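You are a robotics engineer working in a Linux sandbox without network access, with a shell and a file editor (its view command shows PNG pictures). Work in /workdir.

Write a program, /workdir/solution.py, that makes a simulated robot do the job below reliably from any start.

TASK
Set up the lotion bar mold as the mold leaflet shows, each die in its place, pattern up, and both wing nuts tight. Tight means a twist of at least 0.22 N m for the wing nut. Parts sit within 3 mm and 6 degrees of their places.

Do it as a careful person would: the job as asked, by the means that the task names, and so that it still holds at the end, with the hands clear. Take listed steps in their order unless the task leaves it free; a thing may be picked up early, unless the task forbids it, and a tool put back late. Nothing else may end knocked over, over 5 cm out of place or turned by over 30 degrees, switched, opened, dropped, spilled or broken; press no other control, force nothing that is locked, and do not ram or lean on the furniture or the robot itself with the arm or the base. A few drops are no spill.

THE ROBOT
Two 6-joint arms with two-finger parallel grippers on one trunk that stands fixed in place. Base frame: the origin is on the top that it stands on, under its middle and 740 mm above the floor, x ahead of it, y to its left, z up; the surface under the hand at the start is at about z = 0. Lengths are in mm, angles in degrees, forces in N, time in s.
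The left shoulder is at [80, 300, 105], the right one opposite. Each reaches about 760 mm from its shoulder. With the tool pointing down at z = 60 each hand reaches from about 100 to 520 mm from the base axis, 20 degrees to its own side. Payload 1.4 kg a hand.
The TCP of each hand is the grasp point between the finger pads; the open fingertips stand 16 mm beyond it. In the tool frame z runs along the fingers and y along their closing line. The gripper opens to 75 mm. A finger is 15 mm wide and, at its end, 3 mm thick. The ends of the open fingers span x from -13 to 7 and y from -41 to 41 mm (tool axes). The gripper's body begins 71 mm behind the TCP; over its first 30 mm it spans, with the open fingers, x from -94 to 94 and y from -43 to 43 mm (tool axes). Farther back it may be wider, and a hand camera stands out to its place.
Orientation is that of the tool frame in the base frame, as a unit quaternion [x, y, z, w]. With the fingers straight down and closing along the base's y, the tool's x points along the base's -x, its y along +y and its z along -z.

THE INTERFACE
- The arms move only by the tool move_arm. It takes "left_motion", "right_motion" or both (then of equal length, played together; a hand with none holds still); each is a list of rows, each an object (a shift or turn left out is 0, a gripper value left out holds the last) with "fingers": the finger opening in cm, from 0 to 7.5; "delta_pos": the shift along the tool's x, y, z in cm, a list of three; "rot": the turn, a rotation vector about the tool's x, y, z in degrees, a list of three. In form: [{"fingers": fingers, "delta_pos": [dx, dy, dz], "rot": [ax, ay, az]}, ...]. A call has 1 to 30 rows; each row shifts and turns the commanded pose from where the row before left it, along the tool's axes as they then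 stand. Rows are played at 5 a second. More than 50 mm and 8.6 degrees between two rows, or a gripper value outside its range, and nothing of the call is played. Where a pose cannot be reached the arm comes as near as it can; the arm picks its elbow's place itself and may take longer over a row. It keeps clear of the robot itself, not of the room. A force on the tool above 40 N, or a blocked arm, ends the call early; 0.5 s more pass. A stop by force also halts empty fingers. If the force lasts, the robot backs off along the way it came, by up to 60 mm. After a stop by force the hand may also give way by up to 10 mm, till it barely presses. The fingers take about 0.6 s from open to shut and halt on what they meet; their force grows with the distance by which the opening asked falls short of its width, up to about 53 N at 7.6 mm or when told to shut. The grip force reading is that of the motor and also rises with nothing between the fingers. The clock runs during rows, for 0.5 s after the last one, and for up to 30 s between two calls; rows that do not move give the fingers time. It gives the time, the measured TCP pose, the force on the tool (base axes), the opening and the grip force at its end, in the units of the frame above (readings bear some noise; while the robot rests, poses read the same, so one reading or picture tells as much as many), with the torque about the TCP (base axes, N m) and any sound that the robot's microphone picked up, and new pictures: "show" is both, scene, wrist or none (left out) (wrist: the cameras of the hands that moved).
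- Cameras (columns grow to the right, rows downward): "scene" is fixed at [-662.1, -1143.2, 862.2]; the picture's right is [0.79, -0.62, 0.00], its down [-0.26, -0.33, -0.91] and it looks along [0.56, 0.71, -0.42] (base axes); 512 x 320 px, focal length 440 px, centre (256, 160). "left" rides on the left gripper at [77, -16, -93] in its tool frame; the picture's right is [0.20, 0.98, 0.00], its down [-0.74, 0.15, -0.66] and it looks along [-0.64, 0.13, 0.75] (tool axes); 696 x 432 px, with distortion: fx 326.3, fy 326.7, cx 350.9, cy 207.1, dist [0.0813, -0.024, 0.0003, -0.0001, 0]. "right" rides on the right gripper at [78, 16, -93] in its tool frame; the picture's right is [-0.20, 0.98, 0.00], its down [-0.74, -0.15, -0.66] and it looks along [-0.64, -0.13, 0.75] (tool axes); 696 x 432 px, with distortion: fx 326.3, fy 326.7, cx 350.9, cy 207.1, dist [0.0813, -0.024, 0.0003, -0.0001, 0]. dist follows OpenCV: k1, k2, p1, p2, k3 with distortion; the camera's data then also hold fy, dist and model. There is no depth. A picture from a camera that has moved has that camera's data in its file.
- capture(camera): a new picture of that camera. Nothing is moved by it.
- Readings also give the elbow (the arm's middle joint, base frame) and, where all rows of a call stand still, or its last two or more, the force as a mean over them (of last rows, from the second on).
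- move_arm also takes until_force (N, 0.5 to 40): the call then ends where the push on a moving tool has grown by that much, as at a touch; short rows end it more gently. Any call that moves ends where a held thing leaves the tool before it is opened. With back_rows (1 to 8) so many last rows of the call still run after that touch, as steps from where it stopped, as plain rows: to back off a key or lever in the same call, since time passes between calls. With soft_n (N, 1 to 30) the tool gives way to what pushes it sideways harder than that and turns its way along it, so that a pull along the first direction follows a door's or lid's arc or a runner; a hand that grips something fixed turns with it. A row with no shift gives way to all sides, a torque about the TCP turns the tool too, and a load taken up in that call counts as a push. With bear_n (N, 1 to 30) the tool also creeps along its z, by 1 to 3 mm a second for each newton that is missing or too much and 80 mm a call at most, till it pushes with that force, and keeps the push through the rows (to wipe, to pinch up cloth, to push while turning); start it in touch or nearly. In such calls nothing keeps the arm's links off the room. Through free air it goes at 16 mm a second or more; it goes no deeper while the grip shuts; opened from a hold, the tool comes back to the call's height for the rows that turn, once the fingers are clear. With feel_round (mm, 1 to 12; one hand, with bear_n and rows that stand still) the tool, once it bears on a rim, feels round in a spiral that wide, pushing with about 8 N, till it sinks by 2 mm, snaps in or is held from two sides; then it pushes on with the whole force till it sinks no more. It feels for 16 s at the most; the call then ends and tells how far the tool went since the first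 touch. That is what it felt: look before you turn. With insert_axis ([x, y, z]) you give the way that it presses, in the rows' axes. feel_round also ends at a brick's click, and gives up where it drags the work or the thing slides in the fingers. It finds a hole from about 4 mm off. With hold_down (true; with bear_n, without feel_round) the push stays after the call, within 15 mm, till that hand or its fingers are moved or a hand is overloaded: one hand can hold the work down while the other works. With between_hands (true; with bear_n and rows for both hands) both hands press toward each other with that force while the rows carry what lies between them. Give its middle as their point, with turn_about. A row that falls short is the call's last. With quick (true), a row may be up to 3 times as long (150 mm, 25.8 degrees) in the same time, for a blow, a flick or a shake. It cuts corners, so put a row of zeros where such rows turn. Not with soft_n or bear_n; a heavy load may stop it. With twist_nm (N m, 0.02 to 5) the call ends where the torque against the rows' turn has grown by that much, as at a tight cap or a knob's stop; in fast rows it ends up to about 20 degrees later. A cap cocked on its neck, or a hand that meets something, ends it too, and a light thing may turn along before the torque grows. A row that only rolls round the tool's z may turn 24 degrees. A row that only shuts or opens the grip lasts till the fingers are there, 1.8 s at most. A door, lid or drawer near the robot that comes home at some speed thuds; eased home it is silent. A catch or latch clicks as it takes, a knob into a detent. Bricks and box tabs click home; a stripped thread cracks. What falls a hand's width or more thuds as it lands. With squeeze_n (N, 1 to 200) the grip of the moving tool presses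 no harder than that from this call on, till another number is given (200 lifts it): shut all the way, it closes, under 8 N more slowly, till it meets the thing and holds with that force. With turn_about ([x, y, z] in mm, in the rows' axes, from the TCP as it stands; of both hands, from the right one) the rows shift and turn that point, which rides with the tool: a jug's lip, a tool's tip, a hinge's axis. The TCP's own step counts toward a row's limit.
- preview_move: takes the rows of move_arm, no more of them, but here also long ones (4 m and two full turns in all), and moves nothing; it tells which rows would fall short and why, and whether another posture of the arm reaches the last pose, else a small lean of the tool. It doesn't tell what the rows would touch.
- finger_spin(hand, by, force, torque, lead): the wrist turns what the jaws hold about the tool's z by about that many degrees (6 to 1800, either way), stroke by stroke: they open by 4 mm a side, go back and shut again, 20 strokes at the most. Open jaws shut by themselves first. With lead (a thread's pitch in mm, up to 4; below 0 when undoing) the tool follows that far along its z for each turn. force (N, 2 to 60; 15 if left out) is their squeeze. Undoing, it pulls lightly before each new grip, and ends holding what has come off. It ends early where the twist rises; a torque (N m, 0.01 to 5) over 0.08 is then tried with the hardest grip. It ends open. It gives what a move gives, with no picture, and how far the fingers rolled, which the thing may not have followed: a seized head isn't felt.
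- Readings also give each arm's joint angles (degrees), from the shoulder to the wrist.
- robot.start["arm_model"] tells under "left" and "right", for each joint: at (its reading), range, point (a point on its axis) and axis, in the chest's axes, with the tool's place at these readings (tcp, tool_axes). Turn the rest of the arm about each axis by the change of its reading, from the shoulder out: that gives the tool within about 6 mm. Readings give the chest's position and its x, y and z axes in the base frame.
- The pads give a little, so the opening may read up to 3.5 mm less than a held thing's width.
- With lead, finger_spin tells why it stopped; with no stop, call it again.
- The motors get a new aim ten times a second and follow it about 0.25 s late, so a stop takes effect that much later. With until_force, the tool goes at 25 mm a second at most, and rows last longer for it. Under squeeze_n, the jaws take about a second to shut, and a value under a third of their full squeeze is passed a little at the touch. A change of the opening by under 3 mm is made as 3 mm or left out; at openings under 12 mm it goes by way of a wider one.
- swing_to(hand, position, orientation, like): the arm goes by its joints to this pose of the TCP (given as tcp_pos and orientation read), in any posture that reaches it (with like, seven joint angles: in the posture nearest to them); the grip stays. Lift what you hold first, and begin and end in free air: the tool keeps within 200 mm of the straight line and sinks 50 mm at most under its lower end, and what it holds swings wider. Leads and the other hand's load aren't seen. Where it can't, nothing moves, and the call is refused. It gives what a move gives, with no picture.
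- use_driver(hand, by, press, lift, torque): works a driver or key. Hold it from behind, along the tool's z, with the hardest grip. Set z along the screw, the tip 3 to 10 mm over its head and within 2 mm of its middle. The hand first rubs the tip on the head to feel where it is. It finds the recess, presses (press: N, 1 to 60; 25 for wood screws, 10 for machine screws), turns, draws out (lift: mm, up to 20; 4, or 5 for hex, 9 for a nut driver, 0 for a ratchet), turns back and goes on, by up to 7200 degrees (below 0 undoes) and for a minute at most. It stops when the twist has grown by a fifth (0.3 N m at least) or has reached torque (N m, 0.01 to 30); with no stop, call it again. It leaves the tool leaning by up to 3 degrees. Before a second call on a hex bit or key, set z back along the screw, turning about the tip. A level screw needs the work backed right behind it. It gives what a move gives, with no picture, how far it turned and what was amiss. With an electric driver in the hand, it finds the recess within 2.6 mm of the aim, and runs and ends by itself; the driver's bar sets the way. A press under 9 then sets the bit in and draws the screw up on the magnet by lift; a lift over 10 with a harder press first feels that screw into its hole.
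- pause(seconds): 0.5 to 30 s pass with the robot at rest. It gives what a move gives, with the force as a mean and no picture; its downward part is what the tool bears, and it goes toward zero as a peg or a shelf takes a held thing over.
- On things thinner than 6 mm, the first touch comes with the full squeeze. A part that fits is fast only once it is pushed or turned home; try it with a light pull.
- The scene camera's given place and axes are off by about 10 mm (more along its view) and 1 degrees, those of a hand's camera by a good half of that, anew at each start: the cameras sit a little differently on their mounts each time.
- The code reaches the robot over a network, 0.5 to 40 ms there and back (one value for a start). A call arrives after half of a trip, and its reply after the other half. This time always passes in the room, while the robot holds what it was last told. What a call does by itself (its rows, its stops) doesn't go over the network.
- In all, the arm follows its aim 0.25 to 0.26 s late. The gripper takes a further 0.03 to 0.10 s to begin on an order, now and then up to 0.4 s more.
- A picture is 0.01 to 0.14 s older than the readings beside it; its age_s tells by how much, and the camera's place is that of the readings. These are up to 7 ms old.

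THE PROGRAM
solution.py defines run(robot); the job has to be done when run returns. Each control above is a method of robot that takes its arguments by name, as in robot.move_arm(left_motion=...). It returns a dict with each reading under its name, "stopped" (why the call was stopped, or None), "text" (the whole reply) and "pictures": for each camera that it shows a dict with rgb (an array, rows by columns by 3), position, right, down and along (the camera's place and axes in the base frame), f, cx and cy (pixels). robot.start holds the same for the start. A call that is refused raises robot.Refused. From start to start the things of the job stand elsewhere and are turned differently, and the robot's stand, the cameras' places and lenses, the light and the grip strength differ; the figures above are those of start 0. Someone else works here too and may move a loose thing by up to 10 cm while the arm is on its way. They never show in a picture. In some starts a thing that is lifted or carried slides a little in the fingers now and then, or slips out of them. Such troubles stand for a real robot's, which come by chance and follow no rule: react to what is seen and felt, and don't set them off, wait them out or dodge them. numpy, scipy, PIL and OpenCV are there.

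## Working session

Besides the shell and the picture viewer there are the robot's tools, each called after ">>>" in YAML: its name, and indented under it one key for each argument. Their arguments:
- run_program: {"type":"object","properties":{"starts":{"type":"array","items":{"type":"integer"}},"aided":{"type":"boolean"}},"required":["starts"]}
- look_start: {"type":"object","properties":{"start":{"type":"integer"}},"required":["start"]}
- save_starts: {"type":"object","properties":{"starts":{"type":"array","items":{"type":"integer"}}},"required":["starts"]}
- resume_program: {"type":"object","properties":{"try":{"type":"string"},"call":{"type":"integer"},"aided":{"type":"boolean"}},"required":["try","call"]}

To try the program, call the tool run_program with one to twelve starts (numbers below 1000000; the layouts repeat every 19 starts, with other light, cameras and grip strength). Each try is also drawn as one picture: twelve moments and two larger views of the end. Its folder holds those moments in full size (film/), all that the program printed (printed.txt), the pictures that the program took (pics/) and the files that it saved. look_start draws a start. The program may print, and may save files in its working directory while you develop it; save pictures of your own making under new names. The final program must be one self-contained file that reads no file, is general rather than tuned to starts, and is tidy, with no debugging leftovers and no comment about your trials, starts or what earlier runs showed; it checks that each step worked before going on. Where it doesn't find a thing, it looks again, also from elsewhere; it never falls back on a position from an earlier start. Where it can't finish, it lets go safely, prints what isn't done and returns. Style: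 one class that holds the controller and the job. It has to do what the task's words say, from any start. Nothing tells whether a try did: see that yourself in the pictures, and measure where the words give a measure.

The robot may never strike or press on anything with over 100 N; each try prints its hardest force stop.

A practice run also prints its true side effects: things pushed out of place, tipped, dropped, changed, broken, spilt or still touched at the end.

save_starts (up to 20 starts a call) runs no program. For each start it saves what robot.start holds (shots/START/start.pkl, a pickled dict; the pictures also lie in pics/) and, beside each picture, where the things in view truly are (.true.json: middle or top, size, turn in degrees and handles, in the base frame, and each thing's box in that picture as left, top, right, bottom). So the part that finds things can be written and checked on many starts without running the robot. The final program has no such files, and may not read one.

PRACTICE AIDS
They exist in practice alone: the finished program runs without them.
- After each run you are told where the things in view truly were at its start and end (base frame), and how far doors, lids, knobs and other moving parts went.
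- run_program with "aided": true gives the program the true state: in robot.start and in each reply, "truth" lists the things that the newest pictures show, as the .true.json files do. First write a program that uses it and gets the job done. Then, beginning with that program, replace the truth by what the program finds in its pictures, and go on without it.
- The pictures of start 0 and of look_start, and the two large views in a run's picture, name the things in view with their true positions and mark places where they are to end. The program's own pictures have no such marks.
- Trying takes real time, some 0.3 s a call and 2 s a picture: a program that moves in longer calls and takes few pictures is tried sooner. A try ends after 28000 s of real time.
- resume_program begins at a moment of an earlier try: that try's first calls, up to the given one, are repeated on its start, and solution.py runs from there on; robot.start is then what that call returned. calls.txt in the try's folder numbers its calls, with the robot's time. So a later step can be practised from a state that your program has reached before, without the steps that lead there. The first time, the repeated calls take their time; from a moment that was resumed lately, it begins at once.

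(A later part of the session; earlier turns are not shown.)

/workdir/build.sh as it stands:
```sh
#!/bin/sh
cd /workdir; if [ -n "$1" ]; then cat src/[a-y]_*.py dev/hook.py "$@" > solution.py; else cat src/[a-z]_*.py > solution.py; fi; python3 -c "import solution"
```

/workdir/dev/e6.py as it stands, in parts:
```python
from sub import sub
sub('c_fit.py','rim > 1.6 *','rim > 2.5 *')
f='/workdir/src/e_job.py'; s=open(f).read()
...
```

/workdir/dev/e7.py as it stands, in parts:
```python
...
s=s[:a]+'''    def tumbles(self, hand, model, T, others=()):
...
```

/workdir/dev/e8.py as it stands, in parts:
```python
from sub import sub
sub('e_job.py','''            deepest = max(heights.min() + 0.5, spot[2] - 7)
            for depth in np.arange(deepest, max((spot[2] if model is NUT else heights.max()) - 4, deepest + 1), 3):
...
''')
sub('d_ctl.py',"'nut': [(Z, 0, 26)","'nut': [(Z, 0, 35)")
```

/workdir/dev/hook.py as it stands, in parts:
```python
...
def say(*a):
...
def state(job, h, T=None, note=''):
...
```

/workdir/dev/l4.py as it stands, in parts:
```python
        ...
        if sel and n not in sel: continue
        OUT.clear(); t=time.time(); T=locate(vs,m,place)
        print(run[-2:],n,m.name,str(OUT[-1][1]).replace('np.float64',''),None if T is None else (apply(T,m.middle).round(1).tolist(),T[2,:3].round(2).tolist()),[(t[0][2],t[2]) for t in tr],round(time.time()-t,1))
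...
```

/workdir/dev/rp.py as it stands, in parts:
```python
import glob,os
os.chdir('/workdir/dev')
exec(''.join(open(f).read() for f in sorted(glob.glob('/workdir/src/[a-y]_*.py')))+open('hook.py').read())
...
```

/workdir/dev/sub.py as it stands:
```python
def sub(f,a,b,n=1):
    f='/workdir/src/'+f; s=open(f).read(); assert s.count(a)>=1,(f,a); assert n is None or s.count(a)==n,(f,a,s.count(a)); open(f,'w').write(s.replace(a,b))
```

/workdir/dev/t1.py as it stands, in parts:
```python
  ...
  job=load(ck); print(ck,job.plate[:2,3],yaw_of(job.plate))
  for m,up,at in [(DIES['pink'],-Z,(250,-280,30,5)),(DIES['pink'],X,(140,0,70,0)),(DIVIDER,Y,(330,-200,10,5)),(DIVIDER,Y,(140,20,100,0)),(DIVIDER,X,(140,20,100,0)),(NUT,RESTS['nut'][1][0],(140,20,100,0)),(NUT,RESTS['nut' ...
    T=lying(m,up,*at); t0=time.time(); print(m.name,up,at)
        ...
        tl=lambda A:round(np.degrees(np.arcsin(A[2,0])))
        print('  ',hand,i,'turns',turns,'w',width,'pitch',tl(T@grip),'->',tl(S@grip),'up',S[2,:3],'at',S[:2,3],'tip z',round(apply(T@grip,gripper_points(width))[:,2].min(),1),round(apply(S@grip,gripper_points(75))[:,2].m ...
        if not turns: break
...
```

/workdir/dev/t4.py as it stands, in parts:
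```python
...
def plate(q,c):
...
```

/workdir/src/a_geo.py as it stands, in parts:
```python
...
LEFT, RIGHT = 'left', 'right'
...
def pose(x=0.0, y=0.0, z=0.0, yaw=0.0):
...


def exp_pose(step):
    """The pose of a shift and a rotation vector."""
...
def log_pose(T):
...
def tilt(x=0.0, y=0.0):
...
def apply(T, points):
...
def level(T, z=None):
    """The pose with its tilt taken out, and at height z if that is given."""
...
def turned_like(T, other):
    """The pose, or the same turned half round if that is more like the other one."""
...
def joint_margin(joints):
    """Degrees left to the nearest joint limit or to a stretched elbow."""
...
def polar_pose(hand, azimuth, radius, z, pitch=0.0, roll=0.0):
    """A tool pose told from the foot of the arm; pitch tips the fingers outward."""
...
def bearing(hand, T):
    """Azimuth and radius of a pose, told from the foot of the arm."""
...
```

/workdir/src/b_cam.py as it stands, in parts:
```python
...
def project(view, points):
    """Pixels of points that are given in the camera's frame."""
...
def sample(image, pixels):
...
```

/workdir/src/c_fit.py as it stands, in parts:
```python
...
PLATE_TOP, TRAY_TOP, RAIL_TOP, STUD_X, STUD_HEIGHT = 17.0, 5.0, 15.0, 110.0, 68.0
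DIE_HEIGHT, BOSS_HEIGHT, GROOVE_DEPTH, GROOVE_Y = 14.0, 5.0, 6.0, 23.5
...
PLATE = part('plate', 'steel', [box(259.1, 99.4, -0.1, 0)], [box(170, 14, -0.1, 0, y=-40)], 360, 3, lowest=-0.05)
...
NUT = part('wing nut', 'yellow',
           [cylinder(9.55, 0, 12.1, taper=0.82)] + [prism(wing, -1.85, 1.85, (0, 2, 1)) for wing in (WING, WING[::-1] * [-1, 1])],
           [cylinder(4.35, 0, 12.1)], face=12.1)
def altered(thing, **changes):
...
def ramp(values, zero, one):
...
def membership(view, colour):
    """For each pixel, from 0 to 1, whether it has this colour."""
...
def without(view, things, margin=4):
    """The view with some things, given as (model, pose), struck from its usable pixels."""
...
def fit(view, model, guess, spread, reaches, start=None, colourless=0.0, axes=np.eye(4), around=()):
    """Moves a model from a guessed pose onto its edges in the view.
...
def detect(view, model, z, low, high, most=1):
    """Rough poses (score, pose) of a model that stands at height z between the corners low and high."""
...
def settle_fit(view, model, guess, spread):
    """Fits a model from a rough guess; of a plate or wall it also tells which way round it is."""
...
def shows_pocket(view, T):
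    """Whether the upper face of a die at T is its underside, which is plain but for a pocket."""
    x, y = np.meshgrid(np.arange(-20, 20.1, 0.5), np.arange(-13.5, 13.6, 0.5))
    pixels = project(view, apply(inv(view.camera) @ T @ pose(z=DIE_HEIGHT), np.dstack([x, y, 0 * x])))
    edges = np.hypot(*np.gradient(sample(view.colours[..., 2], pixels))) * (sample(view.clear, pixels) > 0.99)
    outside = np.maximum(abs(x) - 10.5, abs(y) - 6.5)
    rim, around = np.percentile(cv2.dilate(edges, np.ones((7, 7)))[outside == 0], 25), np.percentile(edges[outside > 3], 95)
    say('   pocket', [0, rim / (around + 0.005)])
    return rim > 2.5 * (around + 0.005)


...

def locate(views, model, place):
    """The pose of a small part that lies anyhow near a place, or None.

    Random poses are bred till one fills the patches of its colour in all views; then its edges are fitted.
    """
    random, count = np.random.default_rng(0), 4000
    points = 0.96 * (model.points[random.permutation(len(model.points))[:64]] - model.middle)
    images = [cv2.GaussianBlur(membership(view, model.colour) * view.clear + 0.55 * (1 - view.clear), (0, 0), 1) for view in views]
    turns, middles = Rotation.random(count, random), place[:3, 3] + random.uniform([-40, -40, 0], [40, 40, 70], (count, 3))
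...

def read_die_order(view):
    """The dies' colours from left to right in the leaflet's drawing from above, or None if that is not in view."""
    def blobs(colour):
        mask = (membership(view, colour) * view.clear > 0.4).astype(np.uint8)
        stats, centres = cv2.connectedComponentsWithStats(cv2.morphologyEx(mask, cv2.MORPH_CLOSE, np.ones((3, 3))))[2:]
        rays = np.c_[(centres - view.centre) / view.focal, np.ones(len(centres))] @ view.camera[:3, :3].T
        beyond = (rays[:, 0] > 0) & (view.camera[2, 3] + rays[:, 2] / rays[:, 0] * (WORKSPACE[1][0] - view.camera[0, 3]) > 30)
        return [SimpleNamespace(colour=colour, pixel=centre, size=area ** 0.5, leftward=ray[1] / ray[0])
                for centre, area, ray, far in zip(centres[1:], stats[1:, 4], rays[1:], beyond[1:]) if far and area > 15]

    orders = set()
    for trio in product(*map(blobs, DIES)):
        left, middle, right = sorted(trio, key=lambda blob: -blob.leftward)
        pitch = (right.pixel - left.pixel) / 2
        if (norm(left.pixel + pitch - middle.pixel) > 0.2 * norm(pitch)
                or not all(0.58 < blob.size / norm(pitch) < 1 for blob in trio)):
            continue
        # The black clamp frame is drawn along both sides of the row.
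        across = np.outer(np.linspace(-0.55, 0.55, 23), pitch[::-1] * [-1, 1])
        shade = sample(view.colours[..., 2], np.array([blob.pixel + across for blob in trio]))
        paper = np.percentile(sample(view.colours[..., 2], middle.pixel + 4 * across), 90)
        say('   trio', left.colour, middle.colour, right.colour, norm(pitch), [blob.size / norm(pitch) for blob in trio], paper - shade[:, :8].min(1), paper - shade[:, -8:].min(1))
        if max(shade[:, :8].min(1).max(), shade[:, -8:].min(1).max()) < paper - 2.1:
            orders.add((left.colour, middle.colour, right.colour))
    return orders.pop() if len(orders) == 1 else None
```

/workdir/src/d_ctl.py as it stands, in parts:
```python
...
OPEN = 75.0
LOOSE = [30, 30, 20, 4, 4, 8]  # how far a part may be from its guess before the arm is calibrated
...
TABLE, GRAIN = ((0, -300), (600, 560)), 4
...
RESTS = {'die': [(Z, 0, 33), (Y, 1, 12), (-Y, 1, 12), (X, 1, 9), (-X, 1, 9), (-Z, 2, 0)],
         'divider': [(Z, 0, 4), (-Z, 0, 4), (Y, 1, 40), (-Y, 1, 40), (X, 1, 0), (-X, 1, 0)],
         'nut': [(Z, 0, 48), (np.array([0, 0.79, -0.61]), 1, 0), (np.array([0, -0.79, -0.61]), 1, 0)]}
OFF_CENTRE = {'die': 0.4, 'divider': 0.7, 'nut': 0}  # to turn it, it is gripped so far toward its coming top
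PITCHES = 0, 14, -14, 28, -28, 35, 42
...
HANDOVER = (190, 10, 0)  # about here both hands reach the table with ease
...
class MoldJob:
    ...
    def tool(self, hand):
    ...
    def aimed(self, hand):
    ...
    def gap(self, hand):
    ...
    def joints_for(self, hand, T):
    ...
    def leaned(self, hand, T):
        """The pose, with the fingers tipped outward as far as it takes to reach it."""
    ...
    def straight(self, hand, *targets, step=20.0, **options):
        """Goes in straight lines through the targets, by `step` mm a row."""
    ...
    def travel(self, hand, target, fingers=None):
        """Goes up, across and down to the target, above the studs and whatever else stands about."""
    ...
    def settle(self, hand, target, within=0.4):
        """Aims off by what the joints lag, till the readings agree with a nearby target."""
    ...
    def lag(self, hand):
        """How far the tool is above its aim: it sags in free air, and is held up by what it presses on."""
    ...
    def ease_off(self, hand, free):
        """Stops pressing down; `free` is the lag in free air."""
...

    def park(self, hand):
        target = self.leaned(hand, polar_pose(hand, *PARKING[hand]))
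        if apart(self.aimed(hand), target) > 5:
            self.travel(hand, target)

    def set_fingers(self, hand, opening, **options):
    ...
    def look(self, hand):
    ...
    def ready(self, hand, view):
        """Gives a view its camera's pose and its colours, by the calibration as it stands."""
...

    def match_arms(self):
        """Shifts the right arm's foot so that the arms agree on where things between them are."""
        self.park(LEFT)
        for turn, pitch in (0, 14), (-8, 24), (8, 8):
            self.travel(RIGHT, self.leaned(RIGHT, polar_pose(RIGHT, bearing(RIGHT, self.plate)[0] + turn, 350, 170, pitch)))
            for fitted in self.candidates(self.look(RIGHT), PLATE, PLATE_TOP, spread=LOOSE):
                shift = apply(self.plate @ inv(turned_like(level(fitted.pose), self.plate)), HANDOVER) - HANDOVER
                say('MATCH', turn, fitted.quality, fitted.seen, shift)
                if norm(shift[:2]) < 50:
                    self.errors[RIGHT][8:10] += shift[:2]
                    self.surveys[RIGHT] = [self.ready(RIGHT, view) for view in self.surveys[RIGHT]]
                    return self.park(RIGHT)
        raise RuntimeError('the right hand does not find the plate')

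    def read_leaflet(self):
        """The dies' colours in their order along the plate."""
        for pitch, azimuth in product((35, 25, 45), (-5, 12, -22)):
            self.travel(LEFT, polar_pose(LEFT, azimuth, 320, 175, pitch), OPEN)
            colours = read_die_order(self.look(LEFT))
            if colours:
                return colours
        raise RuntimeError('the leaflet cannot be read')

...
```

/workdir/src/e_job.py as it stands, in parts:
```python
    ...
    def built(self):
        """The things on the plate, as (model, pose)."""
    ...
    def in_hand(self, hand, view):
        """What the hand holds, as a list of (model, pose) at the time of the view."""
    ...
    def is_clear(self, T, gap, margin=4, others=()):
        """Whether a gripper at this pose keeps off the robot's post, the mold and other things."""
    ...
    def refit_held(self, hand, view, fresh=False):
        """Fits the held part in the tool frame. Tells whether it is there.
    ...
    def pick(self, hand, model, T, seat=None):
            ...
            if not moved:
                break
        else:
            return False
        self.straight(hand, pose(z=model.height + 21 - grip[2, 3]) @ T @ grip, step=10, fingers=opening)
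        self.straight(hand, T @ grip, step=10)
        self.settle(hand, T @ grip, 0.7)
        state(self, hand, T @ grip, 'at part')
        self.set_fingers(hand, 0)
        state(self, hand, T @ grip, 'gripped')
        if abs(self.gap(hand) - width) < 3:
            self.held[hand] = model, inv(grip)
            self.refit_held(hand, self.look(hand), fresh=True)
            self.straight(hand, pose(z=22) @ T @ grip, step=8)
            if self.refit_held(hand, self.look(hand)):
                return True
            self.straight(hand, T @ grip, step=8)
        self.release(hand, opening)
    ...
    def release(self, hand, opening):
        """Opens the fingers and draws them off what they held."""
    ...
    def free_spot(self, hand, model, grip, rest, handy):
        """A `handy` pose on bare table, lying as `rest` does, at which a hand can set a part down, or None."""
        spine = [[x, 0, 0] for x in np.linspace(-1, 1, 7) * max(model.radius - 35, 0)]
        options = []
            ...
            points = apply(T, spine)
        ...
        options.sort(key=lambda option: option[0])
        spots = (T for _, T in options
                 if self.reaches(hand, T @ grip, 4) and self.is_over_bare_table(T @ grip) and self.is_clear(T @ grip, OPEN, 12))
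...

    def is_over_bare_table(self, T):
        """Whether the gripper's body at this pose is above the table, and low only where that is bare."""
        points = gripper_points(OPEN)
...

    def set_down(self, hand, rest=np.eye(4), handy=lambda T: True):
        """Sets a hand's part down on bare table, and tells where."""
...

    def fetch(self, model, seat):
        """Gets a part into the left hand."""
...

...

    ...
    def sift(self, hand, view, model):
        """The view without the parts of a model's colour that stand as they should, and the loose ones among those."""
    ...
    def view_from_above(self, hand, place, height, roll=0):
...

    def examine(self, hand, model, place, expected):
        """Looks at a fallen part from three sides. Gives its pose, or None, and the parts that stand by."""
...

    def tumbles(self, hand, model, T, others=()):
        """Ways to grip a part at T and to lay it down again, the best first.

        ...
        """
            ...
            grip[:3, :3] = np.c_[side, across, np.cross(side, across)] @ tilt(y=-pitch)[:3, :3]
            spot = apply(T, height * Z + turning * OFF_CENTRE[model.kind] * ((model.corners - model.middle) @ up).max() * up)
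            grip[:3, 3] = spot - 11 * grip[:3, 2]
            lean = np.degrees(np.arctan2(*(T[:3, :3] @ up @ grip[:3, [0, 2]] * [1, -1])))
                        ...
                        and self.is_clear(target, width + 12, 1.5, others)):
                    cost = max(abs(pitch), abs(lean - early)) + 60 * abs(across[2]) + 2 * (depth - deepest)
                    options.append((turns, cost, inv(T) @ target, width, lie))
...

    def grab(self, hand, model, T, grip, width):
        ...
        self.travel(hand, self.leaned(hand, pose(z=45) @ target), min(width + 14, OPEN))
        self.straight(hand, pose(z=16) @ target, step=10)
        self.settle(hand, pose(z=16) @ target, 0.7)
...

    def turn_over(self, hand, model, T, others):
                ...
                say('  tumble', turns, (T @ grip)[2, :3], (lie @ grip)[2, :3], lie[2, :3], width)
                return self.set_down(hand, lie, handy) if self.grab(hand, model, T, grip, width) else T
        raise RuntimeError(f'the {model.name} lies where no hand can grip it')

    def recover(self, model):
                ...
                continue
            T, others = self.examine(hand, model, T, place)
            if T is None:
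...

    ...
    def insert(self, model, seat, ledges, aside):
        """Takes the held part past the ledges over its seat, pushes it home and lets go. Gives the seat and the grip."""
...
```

```bash
cd /workdir/dev && cat > /tmp/ed.py <<'EOF'
import sys; sys.path.insert(0,'/workdir/dev')
from sub import sub
def between(f,a,b,new):
    f='/workdir/src/'+f; s=open(f).read(); i=s.index(a); j=s.index(b,i); open(f,'w').write(s[:i]+new+s[j:])
between('d_ctl.py',"    def match_arms(self):","    def read_leaflet(",'''    def match_arms(self):
        """Shifts the right arm's foot so that the arms agree on where things between them are."""
        self.park(LEFT)
        middle = self.plate[:2, 3]
        for turn, pitch in (0, 14), (-8, 24), (8, 8):
            self.travel(RIGHT, self.leaned(RIGHT, polar_pose(RIGHT, bearing(RIGHT, self.plate)[0] + turn, 350, 170, pitch)))
            view = self.look(RIGHT)
            fits = [settle_fit(view, PLATE, guess, LOOSE) for _, guess in detect(view, PLATE, PLATE_TOP, middle - 60, middle + 60)]
            if fits and fits[0].quality > 0.5 and fits[0].seen > 0.4:
                shift = apply(self.plate @ inv(turned_like(level(fits[0].pose), self.plate)), HANDOVER) - HANDOVER
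                say('MATCH', turn, fits[0].quality, fits[0].seen, shift)
                self.errors[RIGHT][8:10] += shift[:2]
                self.surveys[RIGHT] = [self.ready(RIGHT, view) for view in self.surveys[RIGHT]]
                break
        self.park(RIGHT)

''')
sub('d_ctl.py',"    def park(self, hand):",'''    def lower(self, hand, target, beyond):
        """Comes down till the tool is borne by something or is so far beyond the target. Gives its height over that."""
        hover = pose(z=14) @ target
        if self.straight(hand, hover, step=10) and self.tool(hand)[2, 3] < hover[2, 3] + 4:
            self.settle(hand, hover, 0.7)
            free, start = self.lag(hand), self.aimed(hand)
            for depth in np.linspace(8, 14 + beyond, 5):
                self.straight(hand, pose(z=-depth) @ start, step=3)
                if self.lag(hand) > free + 2.5:
                    break
            state(self, hand, target, f'lowered {self.lag(hand) - free:.1f}')
            self.ease_off(hand, free)
        return self.tool(hand)[2, 3] - target[2, 3]

    def park(self, hand):''')
between('d_ctl.py',"         'nut': [(Z, 0, 48)","OFF_CENTRE","""         'nut': [(Z, 0, 30), (Y, 1, 0), (-Y, 1, 0), (0.79 * Y - 0.61 * Z, 2, 0), (-0.79 * Y - 0.61 * Z, 2, 0), (-Z, 3, 0)]}
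""")
between('e_job.py',"        spots = (T for _, T in options","    def is_over_bare_table",'''        spots = (T for margin, (_, T) in product((14, 4), options) if self.reaches(hand, T @ grip, margin)
                 and self.is_over_bare_table(T @ grip) and self.is_clear(T @ grip, OPEN, 12))
        return next(filter(handy, islice(spots, 400)), None)

''')
between('e_job.py',"    def set_down(self","    def fetch(",'''    def set_down(self, hand, rest=np.eye(4), handy=lambda T: True, grip=None):
        """Sets a hand's part down on bare table, and tells where."""
        model, grip = self.held[hand][0], inv(self.held[hand][1]) if grip is None else grip
        for _ in range(5):
            T = self.free_spot(hand, model, grip, rest, handy)
            if T is None:
                break
            self.travel(hand, self.leaned(hand, pose(z=55) @ T @ grip))
            view = self.look(hand)
            self.refit_held(hand, view)
            view = without(view, self.in_hand(hand, view) + self.built())
            footprint = np.array(list(product(*np.linspace(-1, 1, 9) * (abs(model.corners[:, :2]).max(0)[:, None] + 8), [0])))
            pixels = project(view, apply(inv(view.camera) @ level(T, 0), footprint))
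            say('   footprint', (sample(view.clear, pixels) > 0.99).sum(), sample((1 - membership(view, 'table')) * view.clear, pixels).sum())
            if sample((1 - membership(view, 'table')) * view.clear, pixels).sum() < 8 and self.lower(hand, T @ grip, 9) < 10:
                self.release(hand, min(self.gap(hand) + 22, OPEN))
                return T
            cv2.circle(self.room, ((T[:2, 3] - TABLE[0]) / GRAIN).astype(int).tolist(), 12, 0, -1)
        raise RuntimeError(f'there is no room to set the {model.name} down')

''')
between('e_job.py',"    def examine(self","    def tumbles(",'''    def examine(self, hand, model, place):
        """Looks at a fallen part from three sides. Gives its pose, or None, and the parts that stand by."""
        views, others = zip(*(self.sift(hand, self.view_from_above(hand, place, 120, roll), model) for roll in (-75, 0, 75)))
        T = locate(views, model, place, [rest[0] for rest in RESTS[model.kind]])
        return pattern_up(views, T) if T is not None and model.kind == 'die' else T, sum(others, [])

''')
sub('e_job.py',"self.examine(hand, model, T, place)","self.examine(hand, model, T)")
between('e_job.py',"        self.straight(hand, pose(z=16) @ target, step=10)","        self.set_fingers(hand, 0)\n        state(self, hand, target, 'grabbed')","        self.lower(hand, target, 2)\n")
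sub('e_job.py',"return self.set_down(hand, lie, handy) if","return self.set_down(hand, lie, handy, grip) if")
sub('e_job.py',"""            spot = apply(T, height * Z + turning * OFF_CENTRE[model.kind] * ((model.corners - model.middle) @ up).max() * up)
""","""            tall = turning * ((model.corners - model.middle) @ up).max()
            spot = apply(T, height * Z + OFF_CENTRE[model.kind] * tall * up)
""")
sub('e_job.py',"+ 60 * abs(across[2]) + 2 * (depth - deepest)","+ 60 * abs(across[2]) + 2 * (depth - deepest + tall)")
between('c_fit.py',"def locate(","def read_die_order(",'''def breed(views, model, place, turns, tumbling):
    """Breeds random poses near a place till one fills the patches of the model's colour in all views."""
    random, count = np.random.default_rng(0), len(turns)
    points = 0.96 * (model.points[random.permutation(len(model.points))[:64]] - model.middle)
    images = [cv2.GaussianBlur(membership(view, model.colour) * view.clear + 0.55 * (1 - view.clear), (0, 0), 1) for view in views]
    middles = place[:3, 3] + random.uniform([-30, -30, 0], [30, 30, 60], (count, 3))
    for spread in np.geomspace(12, 0.4, 16):
        bodies = middles[:, None] + points @ turns.as_matrix().transpose(0, 2, 1)
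        score = ramp(bodies[..., 2].min(1), -10, -5)
        for view, image in zip(views, images):
            pixels = project(view, apply(inv(view.camera), bodies))
            spots = pixels - pixels.mean(1, keepdims=True)
            score = score * sample(image, pixels).mean(1) ** 3 * abs(np.linalg.det(spots.transpose(0, 2, 1) @ spots)) ** 0.5
        parents = np.repeat(np.argsort(-score)[:count // 20], 20)
        noise = random.normal(size=(count, 6)) * random.random((count, 1)) * spread * [1, 1, 1, 3 * tumbling, 3 * tumbling, 3]
        noise[0] = 0
        turns, middles = Rotation.from_rotvec(noise[:, 3:], degrees=True) * turns[parents], middles[parents] + noise[:, :3]
    return exp_pose([*middles[0], *turns[0].as_rotvec(degrees=True)]) @ pose(*-model.middle)


def locate(views, model, place, ups):
    """The pose of a small part near a place, or None. It lies with one of `ups` upward, or else leans anyhow."""
    spins = Rotation.from_euler('z', np.linspace(0, 360, 2000)[:, None], degrees=True)
    families = [(spins * Rotation.align_vectors([[0, 0, 1]], [up])[0], 0) for up in ups]
    results = []
    for turns, tumbling in families + [(Rotation.random(4000, seed), 1) for seed in (0, 1)]:
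        T, give = breed(views, model, place, turns, tumbling), 4 if tumbling else 1
        for reaches in [6, 4], [4, 3], [3, 2]:
            fits = [fit(view, altered(model, lowest=-1), T, [1.5, 1.5, 1.5, give, give, give], reaches, colourless=0.3) for view in views]
            total = sum(fitted.information for fitted in fits) + 0.05 * np.eye(6)
            T = T @ exp_pose(np.linalg.solve(total, sum(fitted.information @ log_pose(inv(T) @ fitted.pose) for fitted in fits)))
        results.append((sum(fitted.hits for fitted in fits) / max(60, sum(fitted.usable for fitted in fits)) - 0.05 * tumbling, T))
    say('   locate', [round(result[0], 2) for result in results])
    quality, T = max(results, key=lambda result: result[0])
    return T if quality > 0.55 else None


def pattern_up(views, T):
    """The pose of a die whose box is at T, told from the one of its two faces that shows best."""
    def facing(view, way):
        eye = (inv(way) @ view.camera)[:3, 3] - [0, 0, DIE_HEIGHT]
        return eye[2] / norm(eye)

    over = pose(z=DIE_HEIGHT) @ tilt(x=180)
    view, T = max(product(views, (T, T @ over)), key=lambda pair: facing(*pair))
    return T @ over if any([shows_pocket(other, T) for other in views if facing(other, T) > 0.8 * facing(view, T)]) else T


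''')
EOF
python3 /tmp/ed.py && sed -i 's/T=locate(vs,m,place)/T=locate(vs,m,place,[r[0] for r in RESTS[m.kind]]); T=pattern_up(vs,T) if T is not None and m.kind=="die" else T/; s/str(OUT\[-1\]\[1\]).replace(.np.float64.,..)/str([o[1] for o in OUT]).replace("np.float64","").replace("np.float32","").replace("(","").replace(")","")/' l4.py && python3 l4.py | sed 's/\(\.[0-9][0-9]\)[0-9]*/\1/g' | cut -c1-210
```

```text
24 151 yellow die [[0.34, 0.85, 0.83, 0.48, 0.53, 0.3, 0.79, 0.8], [0, 2.05]] ([116.2, 58.4, 16.6], [-0.01, 1.0, 0.01]) [(17.0, 90)] 4.8
24 183 yellow die [[0.28, 0.87, 0.87, 0.55, 0.54, 0.31, 0.83, 0.71], [0, 0.46]] ([223.6, 171.0, 16.3], [-0.0, 1.0, 0.01]) [(17.0, 90)] 4.5
24 238 yellow die [[0.92, 0.21, 0.3, 0.4, 0.27, 0.62, 0.88, 0.88], [0, 8.12], [0, 11.22], [0, 12.37]] ([151.5, 110.2, 6.0], [0.01, 0.0, -1.0]) [] 4.4
24 416 wing nut [[0.39, 0.33, 0.39, 0.75, 0.75, 0.4, 0.69, 0.7]] ([192.2, 5.1, 8.8], [0.04, 0.78, -0.62]) [(8.0, 128)] 4.5
24 449 wing nut [[0.3, 0.46, 0.5, 0.7, 0.71, 0.37, 0.66, 0.66]] ([205.6, 153.4, 7.8], [-0.0, -0.79, -0.61]) [(8.0, 128)] 4.4
24 478 wing nut [[0.28, 0.59, 0.54, 0.43, 0.43, 0.3, 0.64, 0.65]] ([294.5, -39.0, 9.1], [0.33, -0.94, 0.01]) [(9.0, 90)] 4.7
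25 179 pink die [[0.0, 0.25, 0.05, 0.0, 0.03, 0.0, -0.05, -0.05]] None [] 4.4
25 216 pink die [[0.88, 0.22, 0.21, 0.39, 0.36, 0.61, 0.58, 0.57], [0, 12.48], [0, 11.47], [0, 12.41]] ([120.8, 67.1, 6.2], [0.01, -0.0, -1.0]) [] 4.4
25 252 pink die [[0.92, 0.27, 0.26, 0.44, 0.45, 0.69, 0.68, 0.92], [0, 8.57], [0, 11.67], [0, 9.15]] ([179.7, 20.9, 6.6], [0.0, 0.0, -1.0]) [] 4.5
25 282 pink die [[0.34, 0.89, 0.89, 0.51, 0.53, 0.3, 0.84, 0.85], [0, 0.80]] ([273.8, -35.4, 18.8], [0.0, -1.0, 0.0]) [(17.0, 90)] 4.5
25 310 pink die [[0.37, 0.9, 0.9, 0.54, 0.54, 0.3, 0.85, 0.79], [0, 0.75]] ([273.9, -35.4, 18.2], [-0.01, 1.0, 0.0]) [(17.0, 90)] 4.5
25 468 divider [[0.22, 0.16, 0.91, 0.91, 0.21, 0.22, 0.62, 0.62]] ([154.5, -23.4, 3.0], [0.01, 1.0, 0.04]) [(3.0, 90)] 4.9
25 589 wing nut [[0.36, 0.36, 0.33, 0.4, 0.35, 0.67, 0.64, 0.34]] ([210.3, -73.5, 11.6], [-0.01, 0.02, -1.0]) [(11.0, 180)] 4.8
25 641 wing nut [[0.35, 0.7, 0.71, 0.42, 0.46, 0.33, 0.67, 0.68]] ([172.4, 10.5, 9.5], [-0.02, -1.0, 0.01]) [(9.0, 90)] 4.7
25 673 wing nut [[0.29, 0.57, 0.53, 0.38, 0.38, 0.37, 0.73, 0.74]] ([378.6, 67.3, 9.5], [0.32, -0.95, 0.01]) [(9.0, 90)] 4.7
26 131 pink die [[0.96, 0.27, 0.26, 0.33, 0.36, 0.69, 0.66, 0.66], [0, 6.08], [0, 11.23], [0, 11.80]] ([169.1, 38.6, 4.1], [-0.0, 0.02, -1.0]) [(7.0, 180)] 4.8
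26 162 pink die [[0.93, 0.23, 0.24, 0.27, 0.27, 0.67, 0.89, 0.89], [0, 7.20], [0, 10.68], [0, 9.76]] ([207.5, 177.9, 3.2], [0.0, -0.02, -1.0]) [] 4.8
26 220 pink die [[0.84, 0.22, 0.24, 0.25, 0.28, 0.54, 0.78, 0.78], [0, 5.61], [0, 12.24], [0, 8.92]] ([211.9, 176.5, 3.3], [-0.0, 0.03, -1.0]) [] 4.6
26 275 pink die [[0.96, 0.28, 0.26, 0.44, 0.47, 0.69, 0.66, 0.91], [0, 7.33], [0, 13.46], [0, 7.47]] ([179.0, 128.6, 4.1], [-0.0, -0.01, -1.0]) [] 4.4
26 304 pink die [[0.2, 0.42, 0.43, 0.77, 0.77, 0.35, 0.73, 0.78], [0, 0.74]] ([205.9, 150.0, 21.3], [1.0, -0.0, 0.0]) [(24.0, 90)] 4.3
26 441 pink die [[0.41, 0.87, 0.89, 0.42, 0.34, 0.35, 0.83, 0.32], [0, 0.88], [0, 0.83]] ([182.4, 126.1, 14.9], [0.01, -1.0, 0.01]) [(17.0, 90)] 4.3
26 469 pink die [[0.41, 0.86, 0.83, 0.38, 0.35, 0.34, 0.44, 0.43], [0, 0.80], [0, 0.72]] ([182.4, 126.0, 14.2], [0.0, -1.0, -0.0]) [(17.0, 90)] 4.3
26 921 pink die [[0.4, 0.78, 0.85, 0.37, 0.37, 0.29, 0.79, 0.33], [0, 0.87], [0, 0.78]] ([182.3, 126.3, 14.4], [0.0, -1.0, 0.01]) [(17.0, 90)] 4.2
26 1216 divider [[0.17, 0.16, 0.96, 0.96, 0.18, 0.24, 0.92, 0.77]] ([438.8, 43.1, 2.9], [0.03, -1.0, 0.03]) [(3.0, 90)] 4.2
26 1326 wing nut [[0.34, 0.31, 0.29, 0.32, 0.31, 0.63, 0.46, 0.45]] ([211.0, -82.0, 12.3], [0.06, 0.0, -1.0]) [(13.0, 171)] 4.5
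26 1357 wing nut [[0.32, 0.57, 0.55, 0.75, 0.75, 0.39, 0.69, 0.7]] ([213.4, -9.9, 8.3], [-0.01, 0.8, -0.6]) [(8.0, 128)] 4.5
26 1387 wing nut [[0.32, 0.49, 0.49, 0.66, 0.65, 0.32, 0.63, 0.63]] ([181.0, 138.5, 5.1], [-0.07, 0.79, -0.61]) [(8.0, 128)] 4.3
26 1454 wing nut [[0.34, 0.39, 0.32, 0.33, 0.32, 0.67, 0.64, 0.65]] ([405.2, 300.4, 14.2], [0.02, -0.01, -1.0]) [(16.0, 180)] 4.2
```

```bash
cd /workdir/dev && python3 - <<'EOF'
from sub import sub
sub('c_fit.py',"return rim > 2.5 * (around + 0.005)","return rim > 2 * (around + 0.005)")
s=open('t1.py').read()
s=s.replace("(NUT,RESTS['nut'][1][0],(140,20,100,0)),(NUT,RESTS['nut'][2][0],(300,-250,0,5))]","(NUT,RESTS['nut'][3][0],(160,60,100,0)),(NUT,-Z,(300,-250,0,5))]")
s=s.replace("'t',round(time.time()-t0,1))","'m',round(joint_margin(job.joints_for(hand,S@grip))),'t',round(time.time()-t0,1),flush=True)")
open('t1.py','w').write(s)
EOF
timeout 250 python3 t1.py '038_start26/ck_123_drop.pkl' | cut -c1-150
```

```text
038_start26/ck_123_drop.pkl [336.72 155.5 ] -112.45396265985917
pink die [-0. -0. -1.] (250, -280, 30, 5)
   right 0 turns 2 w 34 pitch 0 -> 0 up [ 0.  0. -1.] at [210. -10.] tip z 5.5 0.5 m 35 t 0.5
   left 0 turns 1 w 48 pitch -42 -> 36 up [-0.    0.98 -0.21] at [207.21 148.75] tip z 0.5 11.8 m 18 t 1.1
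   left 0 turns 0 w 48 pitch 28 -> -29 up [0.   0.54 0.84] at [207.39 142.78] tip z 10.0 8.6 m 26 t 1.7
pink die [1. 0. 0.] (140, 0, 70, 0)
   left 0 turns 0 w 34 pitch 14 -> -43 up [0.54 0.   0.84] at [192.67 128.02] tip z 17.0 11.0 m 14 t 0.6
divider [0. 1. 0.] (330, -200, 10, 5)
   right 0 turns 1 w 42.8 pitch 0 -> 0 up [0. 1. 0.] at [208.22   0.08] tip z 5.5 0.5 m 32 t 0.3
   left 0 turns 0 w 42.8 pitch -42 -> 44 up [0.   0.07 1.  ] at [178.73 124.42] tip z 0.5 5.4 m 26 t 0.8
divider [0. 1. 0.] (140, 20, 100, 0)
   left 0 turns 1 w 40 pitch 0 -> 0 up [-0.  1.  0.] at [207.46 145.4 ] tip z 0.5 0.5 m 37 t 0.9
   left 0 turns 0 w 42.8 pitch -42 -> 44 up [-0.    0.07 -1.  ] at [181.27 125.58] tip z 0.5 5.4 m 26 t 1.5
divider [1. 0. 0.] (140, 20, 100, 0)
   left 0 turns 0 w 6 pitch -42 -> 44 up [ 0.07  0.   -1.  ] at [181.27 125.58] tip z 14.4 6.4 m 26 t 0.7
wing nut [ 0.    0.79 -0.61] (160, 60, 100, 0)
   left 0 turns 1 w 41 pitch 14 -> -24 up [-0.  1.  0.] at [174.5  118.71] tip z 0.5 2.8 m 31 t 0.5
   left 0 turns 0 w 41 pitch 14 -> -46 up [-0.    0.5   0.87] at [205.51 127.53] tip z 2.7 7.7 m 15 t 0.9
wing nut [-0. -0. -1.] (300, -250, 0, 5)
   right 0 turns 2 w 41 pitch -28 -> 24 up [-0.   -0.79 -0.61] at [204.48  -4.  ] tip z 5.5 1.2 m 22 t 0.3
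   left 0 turns 1 w 41 pitch 14 -> -24 up [ 0. -1. -0.] at [174.5  118.71] tip z 0.5 2.8 m 31 t 0.8
   left 0 turns 0 w 41 pitch 14 -> -46 up [ 0.   -0.5   0.87] at [205.51 127.53] tip z 2.7 7.7 m 15 t 1.3
```

```bash
cd /workdir && ./build.sh dev/x4.py && echo built
```

```text
built
```

>>> run_program:
  starts: [25,26,21]
  aided: true

```text
start 25: the program ran to its end; ended at 609 s after 426 calls; force stops 0; side effects: none; picture: runs/039_start25/film.png
truly, at the start (base frame, mm): mold plate middle [291.0, 124.0, 43.0], turned 19.0 degrees; honeycomb die middle [205.0, -248.0, 12.0], turned -94.0 degrees; flower die middle [199.0, -336.0, 12.0], turned -94.0 degrees; grooved side wall middle [194.0, 445.0, 28.0], turned -88.0 degrees; grooved side wall middle [264.0, 448.0, 28.0], turned -88.0 degrees; divider middle [371.0, -160.0, 25.0], turned -94.0 degrees; divider middle [367.0, -226.0, 25.0], turned -94.0 degrees; divider middle [362.0, -292.0, 25.0], turned -94.0 degrees; divider middle [358.0, -358.0, 25.0], turned -94.0 degrees; clamp frame middle [354.0, 451.0, 19.0], turned -88.0 degrees; wing nut middle [283.0, -203.0, 16.0], turned -94.0 degrees; wing nut middle [276.0, -303.0, 16.0], turned -94.0 degrees; mold leaflet middle [575.0, 326.0, 133.0], turned -91.0 degrees; mold die tray middle [285.0, -253.0, 7.0], turned -94.0 degrees; mold wall tray middle [279.0, 448.0, 8.0], turned -88.0 degrees; stick leaflet middle [587.0, -120.0, 133.0], turned -90.0 degrees
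truly, at the end (base frame, mm): mold plate middle [344.0, 157.0, 43.0], turned 54.0 degrees; honeycomb die middle [205.0, -248.0, 12.0], turned -94.0 degrees; leaf die middle [211.0, -160.0, 12.0], turned -94.0 degrees; grooved side wall middle [194.0, 445.0, 28.0], turned -88.0 degrees; grooved side wall middle [264.0, 448.0, 28.0], turned -88.0 degrees; divider middle [372.0, -160.0, 25.0], turned -94.0 degrees; divider middle [367.0, -226.0, 25.0], turned -94.0 degrees; divider middle [120.0, 588.0, 20.0], turned 169.0 degrees; clamp frame middle [354.0, 451.0, 19.0], turned -88.0 degrees; wing nut middle [283.0, -203.0, 16.0], turned -94.0 degrees; wing nut middle [276.0, -303.0, 16.0], turned -94.0 degrees; mold die tray middle [285.0, -254.0, 7.0], turned -94.0 degrees; mold wall tray middle [279.0, 448.0, 8.0], turned -88.0 degrees; stick leaflet middle [587.0, -120.0, 133.0], turned -90.0 degrees
FAILED

start 26: the program ran to its end; ended at 544 s after 374 calls; force stops 0; side effects: none; picture: runs/039_start26/film.png
truly, at the start (base frame, mm): mold plate middle [291.0, 100.0, 43.0], turned -97.0 degrees; honeycomb die middle [237.0, -229.0, 12.0], turned -84.0 degrees; flower die middle [247.0, -317.0, 12.0], turned -84.0 degrees; leaf die middle [227.0, -142.0, 12.0], turned -84.0 degrees; grooved side wall middle [274.0, 474.0, 28.0], turned -103.0 degrees; grooved side wall middle [342.0, 458.0, 28.0], turned -103.0 degrees; divider middle [385.0, -113.0, 25.0], turned -84.0 degrees; divider middle [392.0, -179.0, 25.0], turned -84.0 degrees; divider middle [400.0, -244.0, 25.0], turned -84.0 degrees; divider middle [407.0, -310.0, 25.0], turned -84.0 degrees; clamp frame middle [430.0, 437.0, 19.0], turned -103.0 degrees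; wing nut middle [306.0, -171.0, 16.0], turned -84.0 degrees; wing nut middle [317.0, -271.0, 16.0], turned -84.0 degrees; mold die tray middle [317.0, -220.0, 7.0], turned -84.0 degrees; mold wall tray middle [357.0, 454.0, 8.0], turned -103.0 degrees; mold leaflet middle [637.0, 330.0, 133.0], turned -90.0 degrees
truly, at the end (base frame, mm): mold plate middle [341.0, 153.0, 43.0], turned -110.0 degrees; honeycomb die middle [237.0, -229.0, 12.0], turned -84.0 degrees; flower die middle [222.0, 127.0, 7.0], turned -46.0 degrees; leaf die middle [227.0, -142.0, 12.0], turned -84.0 degrees; grooved side wall middle [274.0, 474.0, 28.0], turned -103.0 degrees; grooved side wall middle [342.0, 458.0, 28.0], turned -103.0 degrees; divider middle [385.0, -113.0, 25.0], turned -84.0 degrees; divider middle [392.0, -179.0, 25.0], turned -84.0 degrees; divider middle [400.0, -244.0, 25.0], turned -84.0 degrees; divider middle [407.0, -310.0, 25.0], turned -84.0 degrees; clamp frame middle [430.0, 437.0, 19.0], turned -103.0 degrees; wing nut middle [306.0, -171.0, 16.0], turned -84.0 degrees; wing nut middle [317.0, -271.0, 16.0], turned -84.0 degrees; mold die tray middle [317.0, -220.0, 7.0], turned -84.0 degrees; mold wall tray middle [357.0, 454.0, 8.0], turned -103.0 degrees; stick leaflet middle [637.0, -120.0, 133.0], turned -90.0 degrees
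FAILED

start 21: the program ran to its end; ended at 1149 s after 841 calls; force stops 0; side effects: none; picture: runs/039_start21/film.png
truly, at the start (base frame, mm): mold plate middle [371.0, 74.0, 43.0], turned 169.0 degrees; honeycomb die middle [238.0, -203.0, 12.0], turned -104.0 degrees; flower die middle [216.0, -288.0, 12.0], turned -104.0 degrees; leaf die middle [259.0, -118.0, 12.0], turned -104.0 degrees; grooved side wall middle [249.0, 430.0, 28.0], turned -91.0 degrees; grooved side wall middle [319.0, 429.0, 28.0], turned -91.0 degrees; divider middle [417.0, -147.0, 25.0], turned -104.0 degrees; divider middle [401.0, -211.0, 25.0], turned -104.0 degrees; divider middle [384.0, -275.0, 25.0], turned -104.0 degrees; divider middle [368.0, -339.0, 25.0], turned -104.0 degrees; clamp frame middle [409.0, 427.0, 19.0], turned -91.0 degrees; wing nut middle [323.0, -173.0, 16.0], turned -104.0 degrees; wing nut middle [298.0, -270.0, 16.0], turned -104.0 degrees; mold die tray middle [315.0, -223.0, 7.0], turned -104.0 degrees; mold wall tray middle [334.0, 429.0, 8.0], turned -91.0 degrees; mold leaflet middle [629.0, 339.0, 133.0], turned -90.0 degrees
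truly, at the end (base frame, mm): mold plate middle [321.0, 136.0, 43.0], turned 53.0 degrees; honeycomb die middle [239.0, -203.0, 12.0], turned -105.0 degrees; flower die middle [274.0, 244.0, 7.0], turned -55.0 degrees; leaf die middle [262.0, -118.0, 12.0], turned -105.0 degrees; grooved side wall middle [249.0, 430.0, 28.0], turned -91.0 degrees; grooved side wall middle [319.0, 429.0, 28.0], turned -91.0 degrees; divider middle [402.0, -212.0, 25.0], turned -105.0 degrees; divider middle [386.0, -276.0, 25.0], turned -105.0 degrees; divider middle [124.0, 246.0, 3.0], turned -90.0 degrees; clamp frame middle [409.0, 427.0, 19.0], turned -91.0 degrees; wing nut middle [97.0, 523.0, 11.0], turned -101.0 degrees; wing nut middle [227.0, 185.0, 9.0], turned -115.0 degrees; mold die tray middle [317.0, -224.0, 7.0], turned -105.0 degrees; mold wall tray middle [334.0, 429.0, 8.0], turned -91.0 degrees; stick leaflet middle [637.0, -120.0, 133.0], turned -90.0 degrees
```

```bash
cd /workdir; for r in 25 26 21; do echo "## $r"; sed 's/np.float64//g; s/\(\.[0-9][0-9]\)[0-9]*/\1/g' runs/039_start$r/dev.txt | grep "MATCH\|=====\|DROPPED\|STRAY\|tumble\|FETCHED\|TROUBLE\|ERROR\|HALT\|Error\|line .* in " | cut -c1-140; done
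```

```text
## 25
MATCH 0 0.97 0.95 [-6.93 -2.07 -4.63]
===== pink die
DROPPED 85 156 []
FETCHED 174
DROPPED plate 178 []
FETCHED 194
DROPPED -70 200 [([130.0, 22.0, 7.0], -49.0, 180, [0.0, 14.0])]
STRAY 211 left [119.32  22.69   6.47] [ 0.02 -0.01 -1.  ] [([130.0, 22.0, 7.0], -49.0, 180, [0.0, 14.0])]
  tumble 1 [ 0.47 -0.01 -0.88] [-0.81 -0.   -0.59] [-0.99  0.   -0.16] 34
HALT 221 left None [('left hand out of reach, approached as far as the arm can', 'row 7 (row 7: joint 4 at its end (1 is at the shoulder); s
STRAY 245 left [207.84  -5.8   23.6 ] [-1. -0. -0.] [([219.0, -6.0, 24.0], -64.0, 90, [0.0, 48.0])]
  tumble 0 [ 0.24 -0.   -0.97] [-0.68  0.   -0.73] [-0.54  0.    0.84] 34
FETCHED 284
===== divider
DROPPED 50 335 []
FETCHED 352
DROPPED plate 357 [([444.0, 92.0, 3.0], -34.0, 90, [0.0, 6.0])]
STRAY 369 left [430.66  91.81   2.85] [0.01 1.   0.04] [([444.0, 92.0, 3.0], -34.0, 90, [0.0, 6.0])]
TROUBLE 369 the divider lies where no hand can grip it
FETCHED 416
HALT 419 left stopped in row 4 (left hand): the arm was blocked; the commanded pose is now the measured one []
===== wing nut
HALT 425 left stopped in row 2 (left hand): the arm was blocked; the commanded pose is now the measured one []
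HALT 426 left stopped in row 3 (left hand): the arm was blocked; the commanded pose is now the measured one []
  File "solution.py", line 1831, in run
  File "solution.py", line 1859, in run
    say('=====', model.name); job.fetch(model, seat)
  File "solution.py", line 1317, in fetch
  File "solution.py", line 1148, in search
  File "solution.py", line 855, in park
  File "solution.py", line 816, in travel
    raise RuntimeError(f'the {hand} hand is blocked on its way')
RuntimeError: the left hand is blocked on its way
## 26
MATCH 0 0.99 0.68 [16.86 -8.53 -0.66]
===== pink die
DROPPED 85 132 [([165.0, 34.0, 7.0], -68.0, 180, [0.0, 14.0])]
STRAY 144 left [166.16  35.7    4.18] [ 0.    0.01 -1.  ] [([165.0, 34.0, 7.0], -68.0, 180, [0.0, 14.0])]
  tumble 1 [-0.67  0.01 -0.74] [ 0.63  0.   -0.78] [ 0.99  0.   -0.16] 34
STRAY 178 left [206.3  153.27  19.09] [-1.    0.02  0.  ] [([205.0, 153.0, 24.0], -114.0, 90, [0.0, 48.0])]
  tumble 0 [ 0.47  0.02 -0.88] [-0.48 -0.   -0.88] [-0.54 -0.    0.84] 34
HALT 206 left None [('left hand out of reach, approached as far as the arm can', "row 2 (row 2: the arm would meet the robot's body; short b
HALT 207 left None [('left hand out of reach, approached as far as the arm can', "row 1 (row 1: the arm would meet the robot's body; short b
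HALT 208 left None [('left hand out of reach, approached as far as the arm can', "row 1 (row 1: the arm would meet the robot's body; short b
TROUBLE 208 the left hand is blocked on its way
FETCHED 232
DROPPED plate 236 []
FETCHED 282
DROPPED -70 287 [([129.0, -77.0, 24.0], 137.0, 90, [0.0, 48.0])]
STRAY 304 left [130.11 -74.99  22.72] [-1.   -0.   -0.01] [([129.0, -77.0, 24.0], 137.0, 90, [0.0, 48.0])]
  tumble 1 [ 0.  0. -1.] [ 0.01 -0.   -1.  ] [-1. -0. -0.] 34
STRAY 340 left [210.64 154.39  21.04] [-1.   -0.01 -0.  ] [([210.0, 154.0, 24.0], 136.0, 90, [0.0, 48.0])]
  tumble 0 [ 0.47 -0.01 -0.88] [-0.49  0.   -0.87] [-0.54  0.    0.84] 34
HALT 366 left None [('left hand out of reach, approached as far as the arm can', "row 3 (row 3: the arm would meet the robot's body; short b
HALT 367 left None [('left hand out of reach, approached as far as the arm can', "row 1 (row 1: the arm would meet the robot's body; short b
HALT 368 left None [('left hand out of reach, approached as far as the arm can', "row 1 (row 1: the arm would meet the robot's body; short b
TROUBLE 368 the left hand is blocked on its way
HALT 369 left None [('left hand out of reach, approached as far as the arm can', "row 1 (row 1: the arm would meet the robot's body; short b
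HALT 370 left None [('left hand out of reach, approached as far as the arm can', "row 1 (row 1: the arm would meet the robot's body; short b
TROUBLE 370 the left hand is blocked on its way
HALT 371 left None [('left hand out of reach, approached as far as the arm can', "row 1 (row 1: the arm would meet the robot's body; short b
HALT 372 left None [('left hand out of reach, approached as far as the arm can', "row 1 (row 1: the arm would meet the robot's body; short b
TROUBLE 372 the left hand is blocked on its way
ERROR 372 the left hand is blocked on its way
===== divider
HALT 373 left None [('left hand out of reach, approached as far as the arm can', "row 1 (row 1: the arm would meet the robot's body; short b
HALT 374 left None [('left hand out of reach, approached as far as the arm can', "row 1 (row 1: the arm would meet the robot's body; short b
  File "solution.py", line 1831, in run
  File "solution.py", line 1859, in run
    say('=====', model.name); job.fetch(model, seat)
  File "solution.py", line 1317, in fetch
  File "solution.py", line 1148, in search
  File "solution.py", line 855, in park
  File "solution.py", line 816, in travel
    raise RuntimeError(f'the {hand} hand is blocked on its way')
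RuntimeError: the left hand is blocked on its way
## 21
MATCH 0 0.67 0.86 [-17.96  -4.55  -1.22]
===== pink die
DROPPED 85 179 [([164.0, -52.0, 7.0], 125.0, 180, [0.0, 14.0])]
STRAY 191 left [159.59 -48.42   6.57] [ 0.01  0.01 -1.  ] [([164.0, -52.0, 7.0], 125.0, 180, [0.0, 14.0])]
  tumble 1 [ 0.47 -0.01 -0.88] [-0.77  0.   -0.64] [-0.   -0.98 -0.21] 48
STRAY 229 left [267.04 244.55  14.76] [-0.01  1.   -0.  ] [([270.0, 245.0, 17.0], -64.0, 90, [0.0, 35.0])]
  tumble 0 [ 0.24 -0.01 -0.97] [-0.68 -0.   -0.73] [0.   0.54 0.84] 48
FETCHED 280
HALT 283 left None [('left hand out of reach, approached as far as the arm can', 'row 1 (row 1: joint 4 at its end (1 is at the shoulder); s
ERROR 283 the left hand is blocked on its way
===== divider
DROPPED 50 345 [([180.0, 5.0, 22.0], 23.0, 90, [0.0, 43.0])]
FETCHED 361
DROPPED plate 366 [([124.0, 246.0, 3.0], -90.0, 90, [0.0, 6.0])]
FETCHED 413
===== wing nut
DROPPED 60 466 [([213.0, -77.0, 13.0], 117.0, 164, [-2.0, 29.0])]
STRAY 477 left [207.59 -73.82  13.96] [ 0.14 -0.21 -0.97] [([213.0, -77.0, 13.0], 117.0, 164, [-2.0, 29.0])]
  tumble 2 [-0.46  0.14 -0.87] [ 0.21  0.   -0.98] [ 0.   -0.79 -0.61] 41
STRAY 521 left [180.11   4.64   7.11] [ 0.06 -0.79 -0.61] [([184.0, 2.0, 8.0], -157.0, 128, [-5.0, 22.0])]
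  tumble 1 [-0.24  0.06 -0.97] [ 0.4  -0.   -0.92] [-0. -1. -0.] 41
STRAY 560 left [221.51 187.56   3.8 ] [-0.02  0.79 -0.61] [([224.0, 187.0, 8.0], -126.0, 128, [-5.0, 22.0])]
  tumble 1 [-0.24  0.02 -0.97] [ 0.4  -0.   -0.92] [-0.  1. -0.] 41
STRAY 600 left [228.81 186.27   5.01] [0.28 0.96 0.  ] [([232.0, 186.0, 9.0], -124.0, 90, [-7.0, 24.0])]
  tumble 1 [ 0.   -0.28 -0.96] [-0.  0. -1.] [-0.  1.  0.] 41
STRAY 637 left [183.33   5.3    6.89] [0.28 0.96 0.03] [([188.0, 3.0, 9.0], -157.0, 90, [-7.0, 24.0])]
  tumble 1 [ 0.   -0.28 -0.96] [-0.03  0.   -1.  ] [-0.  1. -0.] 41
STRAY 673 left [178.64  10.12   6.72] [ 0.05 -0.79 -0.61] [([183.0, 8.0, 8.0], -160.0, 128, [-5.0, 22.0])]
  tumble 1 [-0.24  0.05 -0.97] [ 0.4  -0.   -0.92] [-0. -1.  0.] 41
STRAY 710 left [222.58 185.7    4.54] [-0.06  0.79 -0.61] [([226.0, 185.0, 8.0], -125.0, 128, [-5.0, 22.0])]
  tumble 1 [-0.24  0.06 -0.97] [ 0.4   0.   -0.91] [ 0.  1. -0.] 41
STRAY 748 left [224.39 186.36   4.12] [ 0.29 -0.96  0.01] [([227.0, 185.0, 9.0], -115.0, 90, [-7.0, 24.0])]
TROUBLE 748 the wing nut lies where no hand can grip it
FETCHED 795
DROPPED plate 799 [([227.0, 185.0, 9.0], -115.0, 90, [-7.0, 24.0])]
FETCHED 835
```

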